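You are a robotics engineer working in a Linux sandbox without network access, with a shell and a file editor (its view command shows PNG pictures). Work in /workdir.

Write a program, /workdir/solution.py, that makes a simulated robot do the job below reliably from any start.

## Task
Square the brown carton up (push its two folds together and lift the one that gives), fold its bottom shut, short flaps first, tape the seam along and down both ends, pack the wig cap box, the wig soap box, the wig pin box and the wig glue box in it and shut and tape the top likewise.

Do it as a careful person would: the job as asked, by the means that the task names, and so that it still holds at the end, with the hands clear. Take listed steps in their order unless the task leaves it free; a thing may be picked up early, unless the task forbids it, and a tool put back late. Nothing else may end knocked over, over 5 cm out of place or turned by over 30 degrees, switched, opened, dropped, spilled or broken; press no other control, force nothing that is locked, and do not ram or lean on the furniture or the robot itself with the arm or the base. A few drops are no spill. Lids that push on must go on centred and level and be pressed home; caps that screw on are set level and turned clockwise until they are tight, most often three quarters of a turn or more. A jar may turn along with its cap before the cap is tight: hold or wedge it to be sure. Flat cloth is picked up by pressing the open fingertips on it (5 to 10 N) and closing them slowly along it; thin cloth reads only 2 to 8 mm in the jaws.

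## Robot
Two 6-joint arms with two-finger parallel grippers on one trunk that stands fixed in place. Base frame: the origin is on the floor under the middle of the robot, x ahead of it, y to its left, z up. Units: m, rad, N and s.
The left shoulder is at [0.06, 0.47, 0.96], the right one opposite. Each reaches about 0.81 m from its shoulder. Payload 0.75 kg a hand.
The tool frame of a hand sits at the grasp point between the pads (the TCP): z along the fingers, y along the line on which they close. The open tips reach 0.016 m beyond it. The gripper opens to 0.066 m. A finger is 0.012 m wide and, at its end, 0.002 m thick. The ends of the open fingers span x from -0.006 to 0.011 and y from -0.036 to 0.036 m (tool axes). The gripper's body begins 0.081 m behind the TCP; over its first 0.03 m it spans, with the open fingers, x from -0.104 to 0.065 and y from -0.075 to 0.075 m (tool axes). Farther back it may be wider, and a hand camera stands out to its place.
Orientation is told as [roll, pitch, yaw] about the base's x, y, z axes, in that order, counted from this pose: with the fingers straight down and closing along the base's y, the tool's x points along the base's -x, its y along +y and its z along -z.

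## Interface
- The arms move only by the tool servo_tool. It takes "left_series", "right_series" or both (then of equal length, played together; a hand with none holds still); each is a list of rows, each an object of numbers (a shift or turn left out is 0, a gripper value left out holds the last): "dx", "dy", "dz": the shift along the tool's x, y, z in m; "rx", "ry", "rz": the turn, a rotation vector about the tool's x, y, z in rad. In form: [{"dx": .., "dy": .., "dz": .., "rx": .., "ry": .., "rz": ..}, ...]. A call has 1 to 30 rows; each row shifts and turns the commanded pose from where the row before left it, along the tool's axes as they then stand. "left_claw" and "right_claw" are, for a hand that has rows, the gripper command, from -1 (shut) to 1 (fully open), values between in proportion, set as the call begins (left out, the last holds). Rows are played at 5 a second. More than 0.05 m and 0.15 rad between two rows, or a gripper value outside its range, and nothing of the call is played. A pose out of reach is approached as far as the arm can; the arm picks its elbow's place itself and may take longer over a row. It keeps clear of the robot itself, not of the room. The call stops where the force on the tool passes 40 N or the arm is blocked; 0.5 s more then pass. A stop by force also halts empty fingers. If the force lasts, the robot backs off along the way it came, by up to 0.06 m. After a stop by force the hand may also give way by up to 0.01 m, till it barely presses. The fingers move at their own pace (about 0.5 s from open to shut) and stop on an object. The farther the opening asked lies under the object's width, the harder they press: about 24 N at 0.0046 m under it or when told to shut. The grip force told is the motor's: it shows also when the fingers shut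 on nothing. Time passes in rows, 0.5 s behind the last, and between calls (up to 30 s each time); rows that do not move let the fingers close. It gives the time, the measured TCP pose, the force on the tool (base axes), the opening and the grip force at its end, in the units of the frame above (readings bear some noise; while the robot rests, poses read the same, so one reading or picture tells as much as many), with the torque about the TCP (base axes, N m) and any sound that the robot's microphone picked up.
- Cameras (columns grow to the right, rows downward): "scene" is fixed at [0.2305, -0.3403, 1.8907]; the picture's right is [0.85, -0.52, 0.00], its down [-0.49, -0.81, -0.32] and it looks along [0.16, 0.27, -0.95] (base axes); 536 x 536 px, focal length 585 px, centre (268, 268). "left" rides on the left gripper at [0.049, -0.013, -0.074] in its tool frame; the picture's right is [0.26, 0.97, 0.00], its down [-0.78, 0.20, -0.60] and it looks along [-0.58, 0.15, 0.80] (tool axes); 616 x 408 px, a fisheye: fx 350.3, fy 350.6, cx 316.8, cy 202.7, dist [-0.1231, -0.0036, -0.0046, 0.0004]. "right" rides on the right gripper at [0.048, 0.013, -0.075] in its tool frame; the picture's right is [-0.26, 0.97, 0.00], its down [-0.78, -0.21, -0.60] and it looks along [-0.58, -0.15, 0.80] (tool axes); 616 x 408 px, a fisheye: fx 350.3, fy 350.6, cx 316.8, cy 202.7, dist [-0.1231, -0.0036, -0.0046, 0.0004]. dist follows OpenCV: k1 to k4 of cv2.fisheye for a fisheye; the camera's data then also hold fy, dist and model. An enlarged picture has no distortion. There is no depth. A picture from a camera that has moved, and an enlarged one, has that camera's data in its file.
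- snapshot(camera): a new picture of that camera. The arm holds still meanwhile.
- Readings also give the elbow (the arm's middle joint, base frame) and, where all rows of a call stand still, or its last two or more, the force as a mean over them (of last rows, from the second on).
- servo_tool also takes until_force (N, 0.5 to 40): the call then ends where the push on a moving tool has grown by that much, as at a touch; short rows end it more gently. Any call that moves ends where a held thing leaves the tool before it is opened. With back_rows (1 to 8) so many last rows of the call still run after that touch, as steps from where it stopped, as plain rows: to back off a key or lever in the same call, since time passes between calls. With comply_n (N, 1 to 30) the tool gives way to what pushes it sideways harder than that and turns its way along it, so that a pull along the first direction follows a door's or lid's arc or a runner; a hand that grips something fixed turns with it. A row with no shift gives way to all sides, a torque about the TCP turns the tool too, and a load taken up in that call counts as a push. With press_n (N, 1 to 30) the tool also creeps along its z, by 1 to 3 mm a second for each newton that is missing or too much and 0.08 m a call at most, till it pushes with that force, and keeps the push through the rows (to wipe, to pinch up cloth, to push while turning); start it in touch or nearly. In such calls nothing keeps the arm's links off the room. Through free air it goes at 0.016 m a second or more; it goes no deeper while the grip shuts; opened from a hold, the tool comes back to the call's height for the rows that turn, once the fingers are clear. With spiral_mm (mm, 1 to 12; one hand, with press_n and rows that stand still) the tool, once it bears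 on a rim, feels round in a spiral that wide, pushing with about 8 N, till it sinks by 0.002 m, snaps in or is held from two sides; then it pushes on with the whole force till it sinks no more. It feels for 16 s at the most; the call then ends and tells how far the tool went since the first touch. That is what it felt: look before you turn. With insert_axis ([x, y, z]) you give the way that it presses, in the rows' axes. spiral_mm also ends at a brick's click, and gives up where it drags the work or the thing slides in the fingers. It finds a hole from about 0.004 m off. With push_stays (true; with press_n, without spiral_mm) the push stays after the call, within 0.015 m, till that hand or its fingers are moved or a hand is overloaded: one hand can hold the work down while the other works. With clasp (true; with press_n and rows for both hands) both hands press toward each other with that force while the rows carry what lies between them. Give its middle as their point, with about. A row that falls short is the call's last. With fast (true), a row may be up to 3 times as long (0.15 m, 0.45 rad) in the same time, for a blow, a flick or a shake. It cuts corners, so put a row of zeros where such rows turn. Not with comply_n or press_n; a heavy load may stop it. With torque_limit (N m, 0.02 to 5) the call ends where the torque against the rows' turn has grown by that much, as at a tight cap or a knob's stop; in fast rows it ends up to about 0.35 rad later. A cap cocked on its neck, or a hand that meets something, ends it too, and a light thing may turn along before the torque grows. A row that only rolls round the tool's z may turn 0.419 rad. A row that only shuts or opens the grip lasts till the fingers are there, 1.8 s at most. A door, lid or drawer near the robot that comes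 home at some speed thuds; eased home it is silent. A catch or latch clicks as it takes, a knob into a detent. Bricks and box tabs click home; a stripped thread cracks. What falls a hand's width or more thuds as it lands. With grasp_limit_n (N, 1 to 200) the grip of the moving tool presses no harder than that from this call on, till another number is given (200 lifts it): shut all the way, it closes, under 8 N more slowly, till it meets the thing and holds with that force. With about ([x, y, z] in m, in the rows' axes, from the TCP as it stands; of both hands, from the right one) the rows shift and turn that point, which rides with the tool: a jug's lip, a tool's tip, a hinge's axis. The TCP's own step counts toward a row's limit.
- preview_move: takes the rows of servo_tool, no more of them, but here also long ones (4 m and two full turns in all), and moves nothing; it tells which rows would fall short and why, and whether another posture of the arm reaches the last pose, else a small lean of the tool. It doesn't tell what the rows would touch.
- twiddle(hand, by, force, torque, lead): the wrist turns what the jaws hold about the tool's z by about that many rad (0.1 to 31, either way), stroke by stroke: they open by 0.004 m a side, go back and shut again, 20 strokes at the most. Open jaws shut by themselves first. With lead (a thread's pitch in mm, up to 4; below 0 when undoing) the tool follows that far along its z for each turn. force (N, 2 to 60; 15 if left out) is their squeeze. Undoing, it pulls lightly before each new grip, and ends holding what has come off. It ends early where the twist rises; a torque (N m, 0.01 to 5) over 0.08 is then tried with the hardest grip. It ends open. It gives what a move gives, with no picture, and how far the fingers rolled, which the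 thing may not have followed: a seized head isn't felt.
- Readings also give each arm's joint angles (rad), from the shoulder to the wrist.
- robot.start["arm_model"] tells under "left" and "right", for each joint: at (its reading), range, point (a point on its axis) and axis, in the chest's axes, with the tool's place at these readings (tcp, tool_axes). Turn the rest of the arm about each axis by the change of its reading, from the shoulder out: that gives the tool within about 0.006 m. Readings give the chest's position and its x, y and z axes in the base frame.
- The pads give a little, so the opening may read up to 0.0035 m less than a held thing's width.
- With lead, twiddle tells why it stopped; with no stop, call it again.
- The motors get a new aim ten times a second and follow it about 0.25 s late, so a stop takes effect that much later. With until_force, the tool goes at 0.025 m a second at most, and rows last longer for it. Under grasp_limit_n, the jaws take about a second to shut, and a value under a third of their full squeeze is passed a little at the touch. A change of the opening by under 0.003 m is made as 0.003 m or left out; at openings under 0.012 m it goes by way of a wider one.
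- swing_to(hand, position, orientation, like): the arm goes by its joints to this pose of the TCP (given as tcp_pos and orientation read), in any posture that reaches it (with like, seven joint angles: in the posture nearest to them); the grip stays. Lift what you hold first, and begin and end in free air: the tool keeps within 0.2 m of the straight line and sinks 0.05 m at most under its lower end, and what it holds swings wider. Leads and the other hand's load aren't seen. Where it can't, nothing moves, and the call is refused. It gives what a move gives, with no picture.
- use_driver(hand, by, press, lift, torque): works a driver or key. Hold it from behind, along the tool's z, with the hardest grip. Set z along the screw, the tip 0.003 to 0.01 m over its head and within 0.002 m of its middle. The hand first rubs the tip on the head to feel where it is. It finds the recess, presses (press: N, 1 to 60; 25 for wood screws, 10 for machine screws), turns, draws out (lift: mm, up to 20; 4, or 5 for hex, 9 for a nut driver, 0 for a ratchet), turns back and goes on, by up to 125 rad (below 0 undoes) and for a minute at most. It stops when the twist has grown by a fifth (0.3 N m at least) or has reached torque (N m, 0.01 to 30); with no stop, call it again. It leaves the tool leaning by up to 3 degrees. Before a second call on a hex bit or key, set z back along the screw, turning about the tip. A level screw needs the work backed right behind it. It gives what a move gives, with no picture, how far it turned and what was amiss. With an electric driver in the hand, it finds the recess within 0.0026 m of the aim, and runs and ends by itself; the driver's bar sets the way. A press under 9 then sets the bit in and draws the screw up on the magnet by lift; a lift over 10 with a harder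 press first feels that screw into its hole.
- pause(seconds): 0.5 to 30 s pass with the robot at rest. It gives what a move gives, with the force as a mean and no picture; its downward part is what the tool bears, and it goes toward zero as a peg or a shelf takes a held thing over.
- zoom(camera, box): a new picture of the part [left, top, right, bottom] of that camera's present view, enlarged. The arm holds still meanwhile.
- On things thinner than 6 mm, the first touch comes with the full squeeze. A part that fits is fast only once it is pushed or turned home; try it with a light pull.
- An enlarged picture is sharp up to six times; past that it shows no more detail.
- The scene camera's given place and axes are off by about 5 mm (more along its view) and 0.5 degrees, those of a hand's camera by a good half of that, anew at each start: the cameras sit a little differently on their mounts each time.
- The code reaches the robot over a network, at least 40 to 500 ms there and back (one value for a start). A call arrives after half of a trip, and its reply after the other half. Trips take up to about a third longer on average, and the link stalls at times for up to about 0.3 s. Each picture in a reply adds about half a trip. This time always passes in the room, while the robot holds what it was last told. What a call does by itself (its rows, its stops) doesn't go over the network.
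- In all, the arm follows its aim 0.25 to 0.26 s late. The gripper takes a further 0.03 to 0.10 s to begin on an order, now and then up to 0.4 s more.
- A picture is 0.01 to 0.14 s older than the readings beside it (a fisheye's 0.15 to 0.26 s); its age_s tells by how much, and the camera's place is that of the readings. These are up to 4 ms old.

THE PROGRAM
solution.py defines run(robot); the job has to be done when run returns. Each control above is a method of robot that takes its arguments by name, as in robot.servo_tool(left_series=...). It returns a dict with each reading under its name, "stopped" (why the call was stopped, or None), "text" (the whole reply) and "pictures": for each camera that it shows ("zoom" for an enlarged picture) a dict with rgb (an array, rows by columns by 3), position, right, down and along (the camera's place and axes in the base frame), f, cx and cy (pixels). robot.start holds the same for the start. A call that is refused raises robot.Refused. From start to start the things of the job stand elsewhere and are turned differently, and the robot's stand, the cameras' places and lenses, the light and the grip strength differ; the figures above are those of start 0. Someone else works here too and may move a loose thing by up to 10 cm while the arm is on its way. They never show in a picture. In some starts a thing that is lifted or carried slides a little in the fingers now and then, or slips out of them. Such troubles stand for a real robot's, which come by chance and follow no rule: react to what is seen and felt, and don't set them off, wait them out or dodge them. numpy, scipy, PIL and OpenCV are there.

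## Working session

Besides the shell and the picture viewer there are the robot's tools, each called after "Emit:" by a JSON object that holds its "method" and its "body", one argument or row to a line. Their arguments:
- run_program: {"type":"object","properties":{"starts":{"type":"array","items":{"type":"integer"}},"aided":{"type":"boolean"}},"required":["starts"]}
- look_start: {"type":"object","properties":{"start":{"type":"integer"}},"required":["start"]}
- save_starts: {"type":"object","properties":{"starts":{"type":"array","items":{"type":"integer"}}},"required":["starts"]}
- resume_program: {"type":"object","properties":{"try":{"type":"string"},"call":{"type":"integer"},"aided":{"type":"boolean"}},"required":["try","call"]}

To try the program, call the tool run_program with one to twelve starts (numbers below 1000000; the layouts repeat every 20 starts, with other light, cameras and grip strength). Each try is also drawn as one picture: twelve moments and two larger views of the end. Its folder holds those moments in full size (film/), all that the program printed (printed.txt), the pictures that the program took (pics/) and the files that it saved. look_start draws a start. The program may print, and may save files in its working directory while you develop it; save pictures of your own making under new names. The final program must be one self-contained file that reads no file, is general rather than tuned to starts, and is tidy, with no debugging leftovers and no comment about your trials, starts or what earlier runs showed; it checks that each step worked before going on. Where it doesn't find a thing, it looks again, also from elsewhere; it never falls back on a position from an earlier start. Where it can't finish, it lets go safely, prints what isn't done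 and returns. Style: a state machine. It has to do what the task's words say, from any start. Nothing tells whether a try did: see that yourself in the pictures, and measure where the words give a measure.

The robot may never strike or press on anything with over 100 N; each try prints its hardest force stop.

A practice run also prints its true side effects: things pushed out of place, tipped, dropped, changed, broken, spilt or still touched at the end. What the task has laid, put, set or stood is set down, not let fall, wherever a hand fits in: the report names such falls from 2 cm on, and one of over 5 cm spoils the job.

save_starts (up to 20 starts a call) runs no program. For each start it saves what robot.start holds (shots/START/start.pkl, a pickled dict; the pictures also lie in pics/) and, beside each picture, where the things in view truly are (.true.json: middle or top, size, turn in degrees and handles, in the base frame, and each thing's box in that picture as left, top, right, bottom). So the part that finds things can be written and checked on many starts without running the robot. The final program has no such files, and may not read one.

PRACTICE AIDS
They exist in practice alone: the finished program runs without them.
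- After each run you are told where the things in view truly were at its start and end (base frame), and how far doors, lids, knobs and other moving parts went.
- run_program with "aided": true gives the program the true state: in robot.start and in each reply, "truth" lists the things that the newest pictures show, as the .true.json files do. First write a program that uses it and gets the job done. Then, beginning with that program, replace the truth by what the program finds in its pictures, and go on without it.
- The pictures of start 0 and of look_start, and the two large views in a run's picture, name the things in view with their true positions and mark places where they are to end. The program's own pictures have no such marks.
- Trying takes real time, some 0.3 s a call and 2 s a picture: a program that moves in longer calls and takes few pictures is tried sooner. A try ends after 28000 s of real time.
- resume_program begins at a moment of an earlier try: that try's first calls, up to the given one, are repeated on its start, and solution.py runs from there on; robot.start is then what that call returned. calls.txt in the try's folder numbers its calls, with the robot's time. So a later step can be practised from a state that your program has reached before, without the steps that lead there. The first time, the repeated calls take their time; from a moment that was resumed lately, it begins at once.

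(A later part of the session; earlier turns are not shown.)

```bash
cd /workdir; cat src/a_base.py src/b_arms.py
```

```text
import numpy as np
import cv2
from scipy.optimize import least_squares
from scipy.spatial.transform import Rotation

X, Y, Z = np.eye(3)
HANDS = ("left", "right")
SIDE = {"left": 1.0, "right": -1.0}
DOWN = np.diag([-1.0, 1.0, -1.0])
rad = np.radians


# ---------------------------------------------------------------- geometry

def unit(v):
    v = np.asarray(v, float)
    return v / (np.linalg.norm(v, axis=-1, keepdims=True) + 1e-12)


def rot(axis, angle=1.0):
    return cv2.Rodrigues(np.asarray(axis, float) * angle)[0]


def rotvec(R):
    return Rotation.from_matrix(R).as_rotvec()


def pose(p=(0, 0, 0), R=None):
    T = np.eye(4)
    T[:3, 3] = p
    if R is not None:
        T[:3, :3] = R
    return T


def inv(T):
    return pose(-T[:3, :3].T @ T[:3, 3], T[:3, :3].T)


def apply(T, points):
    return np.asarray(points, float) @ T[:3, :3].T + T[:3, 3]


def shifted(T, d):
    return pose(T[:3, 3] + d, T[:3, :3])


def aim(along, closing):
    """Tool axes with the fingers along one direction, closing as nearly as can be along another."""
    z = unit(along)
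    y = unit(closing - z * (z @ closing))
    return np.column_stack([np.cross(y, z), y, z])


def blend(A, B, t):
    turn = rotvec(A[:3, :3].T @ B[:3, :3])
    return pose(A[:3, 3] * (1 - t) + B[:3, 3] * t, A[:3, :3] @ rot(turn, t))


def gap(A, B):
    return np.linalg.norm(A[:3, 3] - B[:3, 3]), np.linalg.norm(rotvec(A[:3, :3].T @ B[:3, :3]))


def wrap(a, period=2 * np.pi):
    return (a + period / 2) % period - period / 2


# ---------------------------------------------------------------- arm kinematics

UPPER, ELBOW_SET, FOREARM, HAND = 0.3, 0.06, 0.3, 0.2
Q_LOW = np.array([-3.05, -1.81, 0.04, -3.05, -1.83, -3.05])
Q_HIGH = np.array([3.05, 1.22, 3.10, 3.05, 2.19, 3.05])
STRETCHED = 0.5


def shoulder(hand):
    return np.array([0.06, 0.47 * SIDE[hand], 0.96])


def forward(hand, q):
    """Tool pose for six joint angles, all counted as on the right arm."""
    base = rot(Z, q[0])
    fore = base @ rot(Y, q[1] + q[2])
    R = fore @ rot(Z, q[3]) @ rot(Y, q[4]) @ rot(Z, q[5])
    elbow = shoulder(hand) + base @ rot(Y, q[1]) @ [ELBOW_SET, 0, UPPER]
    return pose(elbow + FOREARM * fore[:, 2] + HAND * R[:, 2], R)


def inverse(hand, T, near):
    """Joint angles for a tool pose, in the wrist posture nearest to the given angles."""
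    w = T[:3, 3] - HAND * T[:3, 2] - shoulder(hand)
    upper, bend = np.hypot(UPPER, ELBOW_SET), np.arctan2(ELBOW_SET, UPPER)
    elbow = np.arccos(np.clip((w @ w - upper ** 2 - FOREARM ** 2) / (2 * upper * FOREARM), -1, 1))
    lean = np.arctan2(np.hypot(w[0], w[1]), w[2])
    lean -= np.arctan2(FOREARM * np.sin(elbow), upper + FOREARM * np.cos(elbow))
    arm = [np.arctan2(w[1], w[0]), lean - bend, elbow + bend]
    M = (rot(Z, arm[0]) @ rot(Y, arm[1] + arm[2])).T @ T[:3, :3]
    options = []
    for s in (1, -1):
        wrist = [np.arctan2(s * M[1, 2], s * M[0, 2]), s * np.arccos(np.clip(M[2, 2], -1, 1)),
                 np.arctan2(s * M[2, 1], -s * M[2, 0])]
        q = np.array(arm + wrist)
        options.append(near + wrap(q - near))
    return min(options, key=lambda q: np.abs(q - near).sum())


def follow(hand, q, path):
    """The postures that an arm goes through along a path, beginning with the given one."""
    joints = [q]
    for T in path:
        joints.append(inverse(hand, T, joints[-1]))
    return np.array(joints)


def room(q):
    """How far a posture keeps from the ends of the joints and from a stretched elbow."""
    return min((q - Q_LOW).min(), (Q_HIGH - q).min(), q[2] - STRETCHED)


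def read_pose(reply, hand):
    R = Rotation.from_euler("xyz", reply[hand + "_orientation"]).as_matrix() @ DOWN
    return pose(reply[hand + "_tcp_pos"], R)


def read_joints(reply, hand):
    s = -SIDE[hand]
    return np.array(reply[hand + "_joint angles"])[[0, 1, 3, 4, 5, 6]] * [s, 1, 1, s, 1, s]


def rows_for(start, path):
    rows = []
    for T in path:
        step = inv(start) @ T
        values = np.r_[step[:3, 3], rotvec(step[:3, :3])]
        rows.append(dict(zip(("dx", "dy", "dz", "rx", "ry", "rz"), map(float, values))))
        start = T
    return rows


# ---------------------------------------------------------------- motion

STIFFNESS = np.array([140.0, 110.0, 380.0, 60.0, 120.0, 20.0])
JAW = 0.066
TIP = 0.016
TABLE = 0.74


class Trouble(Exception):
    """A step did not work out."""


def yielding(hand, q, T):
    """How far each joint sags under the arm's weight, and how far its friction holds it back."""
    base, top = rot(Z, q[0]), shoulder(hand)
    out = base[:, 0]
    elbow = top + base @ rot(Y, q[1]) @ [ELBOW_SET, 0, UPPER]
    wrist, palm = T[:3, 3] - HAND * T[:3, 2], T[:3, 3] - 0.1 * T[:3, 2]
    fore = base @ rot(Y, q[1] + q[2])
    droop = np.cross(T[:3, 2], -Z)
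    at_shoulder = ((palm - top) + 0.8 * (wrist - top) + 0.9 * (elbow - top)) @ out
    at_elbow = ((palm - elbow) + 0.6 * (wrist - elbow)) @ out
    sag = [0, 1 + 22.5 * at_shoulder, 14 * at_elbow, 6.5 * droop @ fore[:, 2], 4 * droop @ (fore @ rot(Z, q[3]))[:, 1], 0]
    friction = [3, 6.4 + 14.5 * abs(at_shoulder), 4.6 + 7 * abs(at_elbow), 4.5, 4, 3]
    return np.array(sag) / 1000, np.array(friction) / 1000


def torques(hand, q, T, force):
    """The joint torques with which the tool exerts a force."""
    base, top, tip = rot(Z, q[0]), shoulder(hand), T[:3, 3]
    elbow = top + base @ rot(Y, q[1]) @ [ELBOW_SET, 0, UPPER]
    wrist, fore = tip - HAND * T[:3, 2], base @ rot(Y, q[1] + q[2])
    axes = [Z, base[:, 1], base[:, 1], fore[:, 2], (fore @ rot(Z, q[3]))[:, 1], T[:3, 2]]
    return np.array([a @ np.cross(tip - p, force) for a, p in zip(axes, [top, top, elbow, wrist, wrist, wrist])])


class Arm:
    """What was commanded of one arm and where it is; errors holds its joints' offsets and those of its camera's mount."""

    def __init__(self, hand):
        self.hand = hand
        self.errors = np.zeros(12)
        self.lead = np.zeros(6)
        self.trim = np.zeros(6)
        self.push = np.zeros(3)
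        self.sent = self.goal = self.q = None

    def read(self, reply):
        self.motors = inverse(self.hand, read_pose(reply, self.hand), read_joints(reply, self.hand))
        self.joints = self.motors + self.errors[:6]
        self.at = forward(self.hand, self.joints)
        self.width = reply[self.hand + "_grip_width"]
        self.force = np.array(reply[self.hand + "_contact_force"])

    def motors_for(self, q):
        """The angles to ask of the motors so that the joints come to rest at q."""
        return q - self.errors[:6] - yielding(self.hand, q, forward(self.hand, q))[0]

    def command_for(self, T):
        """The pose to ask for so that the arm, held back by its friction, comes to T."""
        q = inverse(self.hand, T, self.q)
        self.friction = yielding(self.hand, q, T)[1]
        self.lead = np.clip(self.lead + 5.0 * (q - self.q), -self.friction, self.friction)
        self.trim *= np.exp(-np.abs(q - self.q).max() / 0.3)
        self.q, self.goal = q, T
        give = torques(self.hand, q, T, self.push) / STIFFNESS
        return forward(self.hand, self.motors_for(q) + give + self.lead + self.trim)

    def restart(self, sent):
        """Go on from where the arm is, given what it was last commanded."""
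        self.sent, self.goal, self.q = sent, self.at, self.joints
        self.lead, self.trim, self.push = np.zeros(6), np.zeros(6), np.zeros(3)

    def yield_to(self, T):
        """Take the pose at which the arm has been stopped for its goal."""
        self.goal, self.q, self.lead = T, inverse(self.hand, T, self.q), np.zeros(6)

    def miss(self):
        return self.at[:3, 3] - self.goal[:3, 3]


class Body:
    """Both arms, moved along paths that are given in the base frame."""

    def __init__(self, robot):
        self.robot = robot
        self.arms = {hand: Arm(hand) for hand in HANDS}
        self.take(robot.start)

    def __getitem__(self, hand):
        return self.arms[hand]

    def take(self, reply):
        self.reply = reply
        for arm in self.arms.values():
            arm.read(reply)
        return reply

    def correct(self, errors):
        """Reckon with these errors of the arms from now on."""
        for hand, arm in self.arms.items():
            arm.errors = errors[hand]
            arm.read(self.reply)
            arm.restart(arm.sent)

    def swing(self, hand, T, like=None):
        """Go by the joints to a pose; afterwards the commanded pose is known exactly."""
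        arm = self[hand]
        q = arm.motors_for(inverse(hand, T, arm.joints if like is None else like))
        sent = forward(hand, q)
        s = -SIDE[hand]
        angles = Rotation.from_matrix(sent[:3, :3] @ DOWN).as_euler("xyz")
        self.take(self.robot.swing_to(hand=hand, position=sent[:3, 3].tolist(), orientation=angles.tolist(),
                                      like=np.insert(q * [s, 1, 1, s, 1, s], 2, 0.0).tolist()))
        arm.restart(sent)

    def play(self, commands, claws, **options):
        """Send commanded poses as rows, with more rows put in where a step is too long for one."""
        legs = {hand: list(zip([self[hand].sent] + path, path)) for hand, path in commands.items()}
        parts = [int(max(max(d / 0.045, a / 0.14) for d, a in (gap(*leg) for leg in step))) + 1 for step in zip(*legs.values())]
        commands = {hand: [blend(A, B, (k + 1) / n) for (A, B), n in zip(legs[hand], parts) for k in range(n)] for hand in legs}
        count = sum(parts)
        for first in range(0, count, 30):
            call = dict(options)
            for hand, path in commands.items():
                arm, part = self[hand], path[first:first + 30]
                call[hand + "_series"] = rows_for(arm.sent, part)
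                arm.sent = part[-1]
                if hand in claws:
                    call[hand + "_claw"] = float(np.clip(2 * claws[hand] / JAW - 1, -1, 1))
            if self.take(self.robot.servo_tool(**call))["stopped"]:
                for hand in commands:
                    arm = self[hand]
                    arm.restart(forward(hand, arm.motors_for(arm.joints)))
                raise Trouble("the move was stopped: %s" % self.reply["stopped"])

    def move(self, speed=0.12, claws=None, push=None, rows=1, **paths):
        """Run hands through equally many poses, in step with each other.

        push gives the force that a hand is to exert: one for the end of its path, or one for each pose.
        """
        paths = {h: [self[h].goal] + (p if isinstance(p, list) else [p]) for h, p in paths.items()}
        legs = len(next(iter(paths.values()))) - 1
        cost = [max(max(d / (0.2 * speed), a / min(0.1, speed)) for d, a in (gap(p[i], p[i + 1]) for p in paths.values()))
                for i in range(legs)]
        marks = np.r_[0, np.cumsum(np.array(cost) + 1e-6)]
        for slower in (1, 2, 4):
            shares = np.linspace(0, 1, slower * max(int(np.ceil(marks[-1])), rows) + 1)[1:]
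            places = np.interp(shares * marks[-1], marks, np.arange(legs + 1))
            steps = np.minimum(places.astype(int), legs - 1)
            tracks = {h: [blend(p[i], p[i + 1], at - i) for i, at in zip(steps, places)] for h, p in paths.items()}
            joints = np.array([follow(hand, self[hand].q, track) for hand, track in tracks.items()])
            jump = np.abs(np.diff(joints, axis=1)).max()
            if jump < 0.3:
                break
        if jump > 0.45 or min(room(q) for q in joints[:, 1:].reshape(-1, 6)) < 0:
            raise Trouble("an arm can't go through its path")
        commands = {}
        for hand, track in tracks.items():
            arm = self[hand]
            forces = np.vstack([arm.push, (push or {}).get(hand, arm.push)])
            commands[hand] = []
            for at, T in zip(places if len(forces) > 2 else shares, track):
                arm.push = np.array([np.interp(at, np.arange(len(forces)), f) for f in forces.T])
                commands[hand].append(arm.command_for(T))
        self.play(commands, claws or {})

    def settle(self, *hands, within=0.0015, tries=3):
        """Work off what the free hands still lack of their goals."""
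        for _ in range(tries):
            commands = {}
            for hand in hands:
                arm = self[hand]
                if np.linalg.norm(arm.miss()) > within:
                    lack = arm.q - arm.joints
                    turned = (lack * arm.lead < 0) & (np.abs(lack) > 0.002)
                    arm.trim += np.clip(lack, -0.03, 0.03) * np.where(turned, 0.5, 1.0)
                    arm.lead = np.where(turned, np.sign(lack) * arm.friction * 0.8, arm.lead)
                    commands[hand] = [arm.command_for(arm.goal)] * 2
            if not commands:
                return
            self.play(commands, {})

    def grip(self, rows=4, limit=None, **widths):
        options = {} if limit is None else {"grasp_limit_n": limit}
        self.play({hand: [self[hand].sent] * rows for hand in widths}, widths, **options)

    def touch(self, hand, way, most, first=0.004, step=0.004, lag=0.0035):
        """Creep on until the hand stays behind its goal; returns the pose at which it bears."""
        arm = self[hand]
        start, slack, gone = arm.goal, arm.miss() @ way, first
        while gone < most + step:
            self.move(0.03, **{hand: shifted(start, way * gone)})
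            if arm.miss() @ way < min(slack, 0.0) - lag:
                reached = (arm.at[:3, 3] - start[:3, 3]) @ way
                return shifted(start, way * reached)
            gone += step
        return None
```

```bash
cd /workdir; cat src/c_carton.py src/d_plan.py src/e_eyes.py
```

```text
# ---------------------------------------------------------------- the carton

LENGTH, WIDTH, HEIGHT, FLAP, CARD = 0.22, 0.15, 0.101, 0.076, 0.0035
WALLS = ("front", "left", "back", "right")
ENDS = {"lower": -1.0, "upper": 1.0}
FLAPS = [(wall, end) for end in ENDS for wall in WALLS]


class Carton:
    """Pose and shape. Its x runs along the seams to the left, its y from front to back wall, its z along the tube."""

    def __init__(self, T, corner=np.pi / 2, flaps=(0,) * 8):
        self.T, self.corner, self.flaps = T, corner, np.array(flaps, float)

    def at(self, T):
        return Carton(T, self.corner, self.flaps)

    def folded(self, walls, angle):
        """The same carton with the upper flaps of some walls at another angle."""
        flaps = self.flaps.copy()
        flaps[[FLAPS.index((wall, "upper")) for wall in walls]] = angle
        return Carton(self.T, self.corner, flaps)

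    def flipped(self):
        """The same carton, told with its two ends swapped."""
        return Carton(self.T @ np.diag([1.0, -1, -1, 1]), np.pi - self.corner, self.flaps[[6, 5, 4, 7, 2, 1, 0, 3]])

    def facing(self, heading):
        """The same carton, told with its x within a quarter turn of a heading."""
        if self.T[:3, 0] @ rot(Z, heading)[:, 0] > 0:
            return self
        return Carton(self.T @ np.diag([-1.0, -1, 1, 1]), self.corner, self.flaps[[2, 3, 0, 1, 6, 7, 4, 5]])

    def panels(self):
        """By name: a frame at the middle (x along the hinge, z out of the carton) and the half sizes."""
        slant = np.array([-np.cos(self.corner), np.sin(self.corner), 0])
        found = {}
        for wall, along, middle, size, half in (("front", X, -slant * WIDTH / 2, LENGTH, HEIGHT / 2),
                                                ("left", slant, X * LENGTH / 2, WIDTH, HEIGHT / 2 - CARD),
                                                ("back", -X, slant * WIDTH / 2, LENGTH, HEIGHT / 2),
                                                ("right", -slant, -X * LENGTH / 2, WIDTH, HEIGHT / 2 - CARD)):
            out = np.array([along[1], -along[0], 0])
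            middle = middle + out * CARD / 2
            found[wall] = self.T @ pose(middle, np.array([along, Z, out]).T), np.array([size / 2, half, CARD / 2])
            for end, s in ENDS.items():
                angle = self.flaps[FLAPS.index((wall, end))]
                reach = s * Z * np.cos(angle) - out * np.sin(angle)
                axes = np.array([s * along, reach, out * np.cos(angle) + s * Z * np.sin(angle)]).T
                found[wall, end] = (self.T @ pose(middle + s * half * Z + reach * FLAP / 2, axes),
                                    np.array([size / 2 - 0.001, FLAP / 2, CARD / 2]))
        return found

    def blocks(self, but=()):
        return [panel for name, panel in self.panels().items() if name not in but]

    def corners(self):
        signs = np.array([(i, j, k) for i in (-1, 1) for j in (-1, 1) for k in (-1, 1)])
        return np.concatenate([apply(T, signs * half) for T, half in self.blocks()])

    def on_table(self, R, place, lift=0.0):
        """The same carton turned to these axes, its middle over a place and its lowest edge on the table."""
        low = self.at(pose(R=R)).corners()[:, 2].min()
        return self.at(pose([place[0], place[1], TABLE + lift - low], R))

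    def on_flap(self, wall, r, off=0.0):
        """A point on the outside of an upper flap, this far from the middle of its hinge."""
        return apply(self.panels()[wall, "upper"][0], [0, r - FLAP / 2, CARD / 2 + off])




# ---------------------------------------------------------------- keeping clear

def hand_balls(hand, width):
    """The hand as balls (x, y, z, radius) in its tool frame; the fingertips come first."""
    balls = []
    for back in (3, 11, 20, 30, 42, 55, 68, 80):
        radius, half = min(2.5 + 0.1 * back, 9), min(5.3 + 0.27 * back, 27)
        across = 500 * width + min(1 + 0.44 * back, 27) - radius
        balls += [(x * (half - radius), s * across, back, radius) for s in (-1, 1) for x in (-1, 1)]
    balls += [(x, y, 102, 13) for x in (-8, 8) for y in np.linspace(-63, 63, 8)]
    balls += [(52, -13 * SIDE[hand], 95, 16), (34, -13 * SIDE[hand], 108, 12), (-42, 0, 140, 15)]
    balls += [(x, y, back, 16) for x in (-70, -90) for y in (-10, 10) for back in (133, 146)]
    balls += [(0, 0, back, 32) for back in (132, 160, 188, 216)]
    return np.array(balls) * [0.001, 0.001, -0.001, 0.001] + [0, 0, TIP, 0]


FINGERTIPS = 16


def arm_balls(hand, q, T, shape):
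    """Centres and radii of hand and forearm for a row of postures."""
    lean = q[:, 1] + q[:, 2]
    fore = np.stack([np.cos(q[:, 0]) * np.sin(lean), np.sin(q[:, 0]) * np.sin(lean), np.cos(lean)], -1)
    wrist = T[:, :3, 3] - HAND * T[:, :3, 2]
    links = wrist[:, None] - fore[:, None] * np.linspace(0.04, FOREARM, 6)[:, None]
    centres = np.einsum("nij,bj->nbi", T[:, :3, :3], shape[:, :3]) + T[:, None, :3, 3]
    return np.concatenate([centres, links], 1), np.r_[shape[:, 3], np.full(6, 0.035)]


def distances(points, blocks):
    """How far each point lies from the nearest of some blocks, given as (frame, half sizes)."""
    if not blocks:
        return np.full(points.shape[:-1], np.inf)
    frames, halves = np.array([b[0] for b in blocks]), np.array([b[1] for b in blocks])
    axes = frames[:, :3, :3].transpose(1, 0, 2).reshape(3, -1)
    origins = np.einsum("mi,mij->mj", frames[:, :3, 3], frames[:, :3, :3])
    beyond = np.abs((points @ axes).reshape(*points.shape[:-1], -1, 3) - origins) - halves
    return (np.linalg.norm(np.maximum(beyond, 0), axis=-1) + np.minimum(beyond.max(-1), 0)).min(-1)


def block(low, high):
    low, high = np.array(low, float), np.array(high, float)
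    return pose((low + high) / 2), (high - low) / 2


TRUNK = [block((-0.4, -0.7, 0.3), (0.16, 0.7, 0.89))]
TABLE_TOP = block((-1, -2, 0), (2, 2, TABLE))


def postures(hand, T):
    """Joint angles for a row of poses: with the wrist bent one way, and bent the other."""
    w = T[:, :3, 3] - HAND * T[:, :3, 2] - shoulder(hand)
    upper, bend = np.hypot(UPPER, ELBOW_SET), np.arctan2(ELBOW_SET, UPPER)
    cosine = ((w * w).sum(1) - upper ** 2 - FOREARM ** 2) / (2 * upper * FOREARM)
    elbow = np.arccos(np.clip(cosine, -1, 1))
    lean = np.arctan2(np.hypot(w[:, 0], w[:, 1]), w[:, 2])
    lean -= np.arctan2(FOREARM * np.sin(elbow), upper + FOREARM * np.cos(elbow))
    arm = [np.arctan2(w[:, 1], w[:, 0]), lean - bend, elbow + bend - np.maximum(cosine - 1, 0)]
    fore = Rotation.from_euler("ZY", np.column_stack([arm[0], lean + elbow])).as_matrix()
    M = fore.transpose(0, 2, 1) @ T[:, :3, :3]
    return [np.column_stack(arm + [np.arctan2(s * M[:, 1, 2], s * M[:, 0, 2]), s * np.arccos(np.clip(M[:, 2, 2], -1, 1)),
                                   np.arctan2(s * M[:, 2, 1], -s * M[:, 2, 0])]) for s in (1, -1)]


def strain(q):
    """A cost for a row of postures; from 100 on they can't be gone through."""
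    ends = np.minimum(q - Q_LOW, Q_HIGH - q).min()
    elbow, wrist = q[:, 2].min() - STRETCHED, np.abs(q[:, 4]).min()
    jump = np.abs(np.diff(q, axis=0)).max() if len(q) > 1 else 0
    lack = max(0.08 - ends, 0.04 - elbow, 0.15 - wrist, jump - 1.2)
    return (100 + 100 * lack if lack > 0 else 0) + sum(
        weight * max(0, 1 - value / ample) ** 2 for weight, value, ample in ((4, ends, 0.5), (6, elbow, 0.6), (5, wrist, 0.6)))


def dense(path, step=0.02, turn=0.15):
    """A path with poses filled in, and for each of them the number of the nearest given pose."""
    poses, numbers = [path[0]], [0]
    for i, (A, B) in enumerate(zip(path, path[1:])):
        far, angle = gap(A, B)
        count = int(max(far / step, angle / turn)) + 1
        poses += [blend(A, B, (k + 1) / count) for k in range(count)]
        numbers += [i + round((k + 1) / count) for k in range(count)]
    return np.array(poses), np.array(numbers)


def arm_blocks(hand, q, width):
    """An arm as blocks, for the other one to keep clear of."""
    T = forward(hand, q)
    parts = [((0, 0, 17), (11, 500 * width + 10, 18)), ((0, 0, 62), (26, 500 * width + 26, 27)), ((0, 0, 102), (21, 76, 13)),
             ((45, -13 * SIDE[hand], 100), (22, 16, 20)), ((-68, 0, 139), (38, 26, 22)), ((0, 0, 180), (32, 32, 68))]
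    blocks = [(T @ pose(np.array(at) * [0.001, 0.001, -0.001] + TIP * Z), np.array(half) / 1000) for at, half in parts]
    fore = rot(Z, q[0]) @ rot(Y, q[1] + q[2])
    return blocks + [(pose(T[:3, 3] - HAND * T[:3, 2] - fore[:, 2] * FOREARM / 2, fore), np.array([0.035, 0.035, 0.18]))]


def gaps(hand, q, T, shape, blocks, skip=0):
    """The least gap between the arm and the blocks in each of some postures."""
    centres, radii = arm_balls(hand, q, T, shape)
    return (distances(centres[:, skip:], blocks) - radii[skip:]).min(1)


def tight(room_left, ample):
    return 8 * max(0, 1 - room_left / ample) ** 2


class Way:
    """A path for one hand, with the joint angles that go with it and its cost."""

    def __init__(self, hand, key, path, q, cost):
        self.hand, self.key, self.path, self.q, self.cost = hand, key, path, q, cost
        self.gap = self.graze = np.inf


def choose(hand, options, shape, fixed, scenes=None, near=None, ample=0.02):
    """The best of some paths, given as (key, cost, poses).

    scenes gives, for a key, two lists of blocks for each pose: those to keep clear of, and those that the fingertips work on.
    """
    ways = []
    for key, cost, path in options:
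        for q in postures(hand, np.array(path)):
            away = 0 if near is None else 0.2 * np.abs(q[0] - near)[3:].sum()
            ways.append(Way(hand, key, path, q, cost + strain(q) + away))
    ways.sort(key=lambda way: way.cost)
    best = None
    for way in ways:
        if best is not None and way.cost >= best.cost:
            break
        T, bare = np.array(way.path), way.cost
        way.gap = min(gaps(hand, way.q, T, shape, fixed).min(), gaps(hand, way.q, T, shape, [TABLE_TOP], 2 * FINGERTIPS).min())
        way.cost = bare + tight(way.gap, ample)
        for i, (avoided, touched) in list(enumerate(scenes(way.key) if scenes else []))[::-1]:
            if best is not None and way.cost >= best.cost:
                break
            way.gap = min(way.gap, gaps(hand, way.q[i:i + 1], T[i:i + 1], shape, avoided)[0])
            way.graze = min(way.graze, gaps(hand, way.q[i:i + 1], T[i:i + 1], shape, touched, FINGERTIPS)[0])
            way.cost = bare + tight(way.gap, ample) + tight(way.graze + 0.004, 0.012) / 2
        if best is None or way.cost < best.cost:
            best = way
    return best


def detours(hand, start, goal, shape, blocks):
    """Ways from one posture to another: straight away, a swing by the joints, and straight in; the best first."""
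    def straight(q, rise, inward):
        T = forward(hand, q)
        back = unit((shoulder(hand) - T[:3, 3]) * [1, 1, 0])
        if rise + inward == 0:
            return 0, q
        poses = dense([T, shifted(T, rise * Z + inward * back)])[0]
        Q = follow(hand, q, poses[1:])
        clear = gaps(hand, Q, poses, shape, blocks)
        stuck = min(room(p) for p in Q[1:]) < 0.02 or np.abs(np.diff(Q, axis=0)).max() > 0.4
        return 0.6 + 4 * (rise + inward) + 100 * stuck + 3 * tight(clear[1:].min() + 0.002 - min(clear[0], 0), min(max(clear[0], 0.004), 0.02)), Q[-1]

    def swung(*through):
        cost = 0
        for a, b in zip(through, through[1:]):
            Q = np.linspace(a, b, int(np.abs(b - a).max() / 0.08) + 2)
            T = np.array([forward(hand, q) for q in Q])
            chord = np.linspace(T[0, :3, 3], T[-1, :3, 3], len(T))
            strays = np.linalg.norm(T[:, :3, 3] - chord, axis=1).max() > 0.18 or T[:, 2, 3].min() < chord[:, 2].min() - 0.04
            cost += 0.5 + 50 * strays + 3 * tight(gaps(hand, Q, T, shape, blocks).min(), 0.045)
        return cost

    steps = ((0, 0), (0.04, 0), (0.08, 0.03), (0.14, 0.08), (0.2, 0.12), (0.03, 0.08), (0.08, 0.16), (0.3, 0.15))
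    outs, ins = ([straight(q, *step) for step in steps] for q in (start, goal))
    found = []
    for cost, a, b in sorted(((c + d, a, b) for c, a in outs for d, b in ins), key=lambda way: way[0]):
        if found and cost + 0.5 > min(way[0] for way in found) + 0.5:
            break
        found.append((cost + swung(a, b), [a, b]))
        if found[-1][0] > cost + 2:
            middle = np.r_[0.6 * (a[0] + b[0]) / 2, -0.5, 1.7, (a[3:] + b[3:]) / 2]
            found.append((cost + swung(a, middle, b), [a, middle, b]))
    return sorted(found, key=lambda way: way[0])




# ---------------------------------------------------------------- pictures

class View:
    """A picture from a hand's camera, whose axes are the picture's right, its down and the line of sight."""

    def __init__(self, picture, arm):
        self.rgb, self.hand, self.motors, self.width = picture["rgb"], arm.hand, arm.motors, arm.width
        axes = Rotation.from_matrix(np.column_stack([picture[name] for name in ("right", "down", "along")])).as_matrix()
        self.mount = inv(forward(arm.hand, arm.motors)) @ pose(picture["position"], axes)
        self.focal = np.array([picture["f"], picture.get("fy", picture["f"])])
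        self.centre = np.array([picture["cx"], picture["cy"]]) - 0.5
        self.angles = np.linspace(0, 1.25, 500)
        self.radii = self.angles * (1 + sum(k * self.angles ** (2 * i + 2) for i, k in enumerate(picture["dist"])))
        self.T = self.placed(arm.errors)

    def placed(self, errors):
        return forward(self.hand, self.motors + errors[:6]) @ pose(errors[6:9], rot(errors[9:])) @ self.mount

    def pixels(self, points):
        """Column and row at which points show; far outside of the picture for those behind the camera."""
        local = (points - self.T[:3, 3]) @ self.T[:3, :3]
        aside = np.hypot(local[..., 0], local[..., 1]) + 1e-12
        radius = np.interp(np.arctan2(aside, local[..., 2]), self.angles, self.radii, right=9.0)
        return self.centre + self.focal * local[..., :2] * (radius / aside)[..., None]

    def rays(self, pixels):
        """The directions of pixels, in the camera's axes."""
        plane = (pixels - self.centre) / self.focal
        radius = np.linalg.norm(plane, axis=-1, keepdims=True) + 1e-12
        angle = np.interp(radius, self.radii, self.angles)
        return np.concatenate([plane / radius * np.sin(angle), np.cos(angle)], -1)


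def read_out(picture, pixels):
    """A picture's values at a two-dimensional array of places; zero outside of it."""
    return cv2.remap(picture, pixels.astype(np.float32), None, cv2.INTER_LINEAR)


# ---------------------------------------------------------------- finding the arms' own errors

USUAL_ERRORS = np.r_[rad([0.8, 0.6, 0.8, 2.5, 2.5, 3]), [0.003] * 3, [0.004] * 3]


def marks(view):
    """Distinct spots of a picture: their pixels, and descriptions to know them again by."""
    grey = cv2.resize(cv2.cvtColor(view.rgb, cv2.COLOR_RGB2GRAY), None, fx=2, fy=2, interpolation=cv2.INTER_CUBIC)
    spots, looks = cv2.SIFT_create(2000, contrastThreshold=0.02).detectAndCompute(grey, None)
    return np.array([spot.pt for spot in spots]) / 2 - 0.375, np.sqrt(looks / (looks.sum(1, keepdims=True) + 1e-6))


class Sightings:
    """Spots that show in two of some views, each with the numbers of these views and its rays from them."""

    def __init__(self, views, most=70):
        found, rows = [marks(view) for view in views], []
        for a, b in zip(*np.triu_indices(len(views), 1)):
            likeness = found[a][1] @ found[b][1].T
            best = likeness.argmax(1)
            second, first = np.partition(likeness, -2, axis=1)[:, -2:].T
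            sure = (1 - first < 0.6 * (1 - second)) & (likeness.argmax(0)[best] == np.arange(len(best)))
            here, there = found[a][0][sure], found[b][0][best[sure]]
            picks = np.random.default_rng(0).permutation(np.flatnonzero(np.linalg.norm(here - there, axis=1) > 4))[:most]
            rows.append(np.c_[np.tile([a, b], (len(picks), 1)), views[a].rays(here[picks]), views[b].rays(there[picks])])
        rows = np.concatenate(rows)
        self.views, self.pairs, self.rays = views, rows[:, :2].astype(int), rows[:, 2:].reshape(-1, 2, 3)

    def lines(self, errors):
        cameras = np.array([view.placed(errors[view.hand]) for view in self.views])[self.pairs]
        return cameras[..., :3, 3], np.einsum("npij,npj->npi", cameras[..., :3, :3], self.rays)

    def misses(self, errors):
        """The angle by which the two rays of each spot pass each other."""
        origins, rays = self.lines(errors)
        base = unit(origins[:, 1] - origins[:, 0])
        spread = (np.cross(rays, base[:, None]) ** 2).sum((1, 2))
        return (np.cross(rays[:, 0], rays[:, 1]) * base).sum(1) / np.sqrt(spread + 1e-4)

    def fit(self):
        """The errors of the arms that make the rays meet, and how many pairs of rays then do."""
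        def named(values):
            return dict(zip(HANDS, values.reshape(2, -1) * USUAL_ERRORS))

        def cost(values, scale):
            miss = self.misses(named(values)) / scale
            return np.r_[0.5 * np.sign(miss) * np.sqrt(np.log1p(miss ** 2)), values]

        values = np.zeros(2 * len(USUAL_ERRORS))
        for scale in (0.03, 0.008, 0.002, 0.001):
            values = least_squares(cost, values, args=(scale,), max_nfev=12).x
        return named(values), int((np.abs(self.misses(named(values))) < 0.002).sum())

    def points(self, errors):
        """Where the spots are, as far as their rays meet at a good angle."""
        origins, rays = self.lines(errors)
        normal = np.cross(rays[:, 0], rays[:, 1])
        far = (np.cross(origins[:, 1] - origins[:, 0], rays[:, 1]) * normal).sum(1) / (normal ** 2).sum(1)
        good = (np.abs(self.misses(errors)) < 0.002) & (np.linalg.norm(normal, axis=1) > 0.15) & (far > 0.1)
        return (origins[:, 0] + far[:, None] * rays[:, 0])[good]
```

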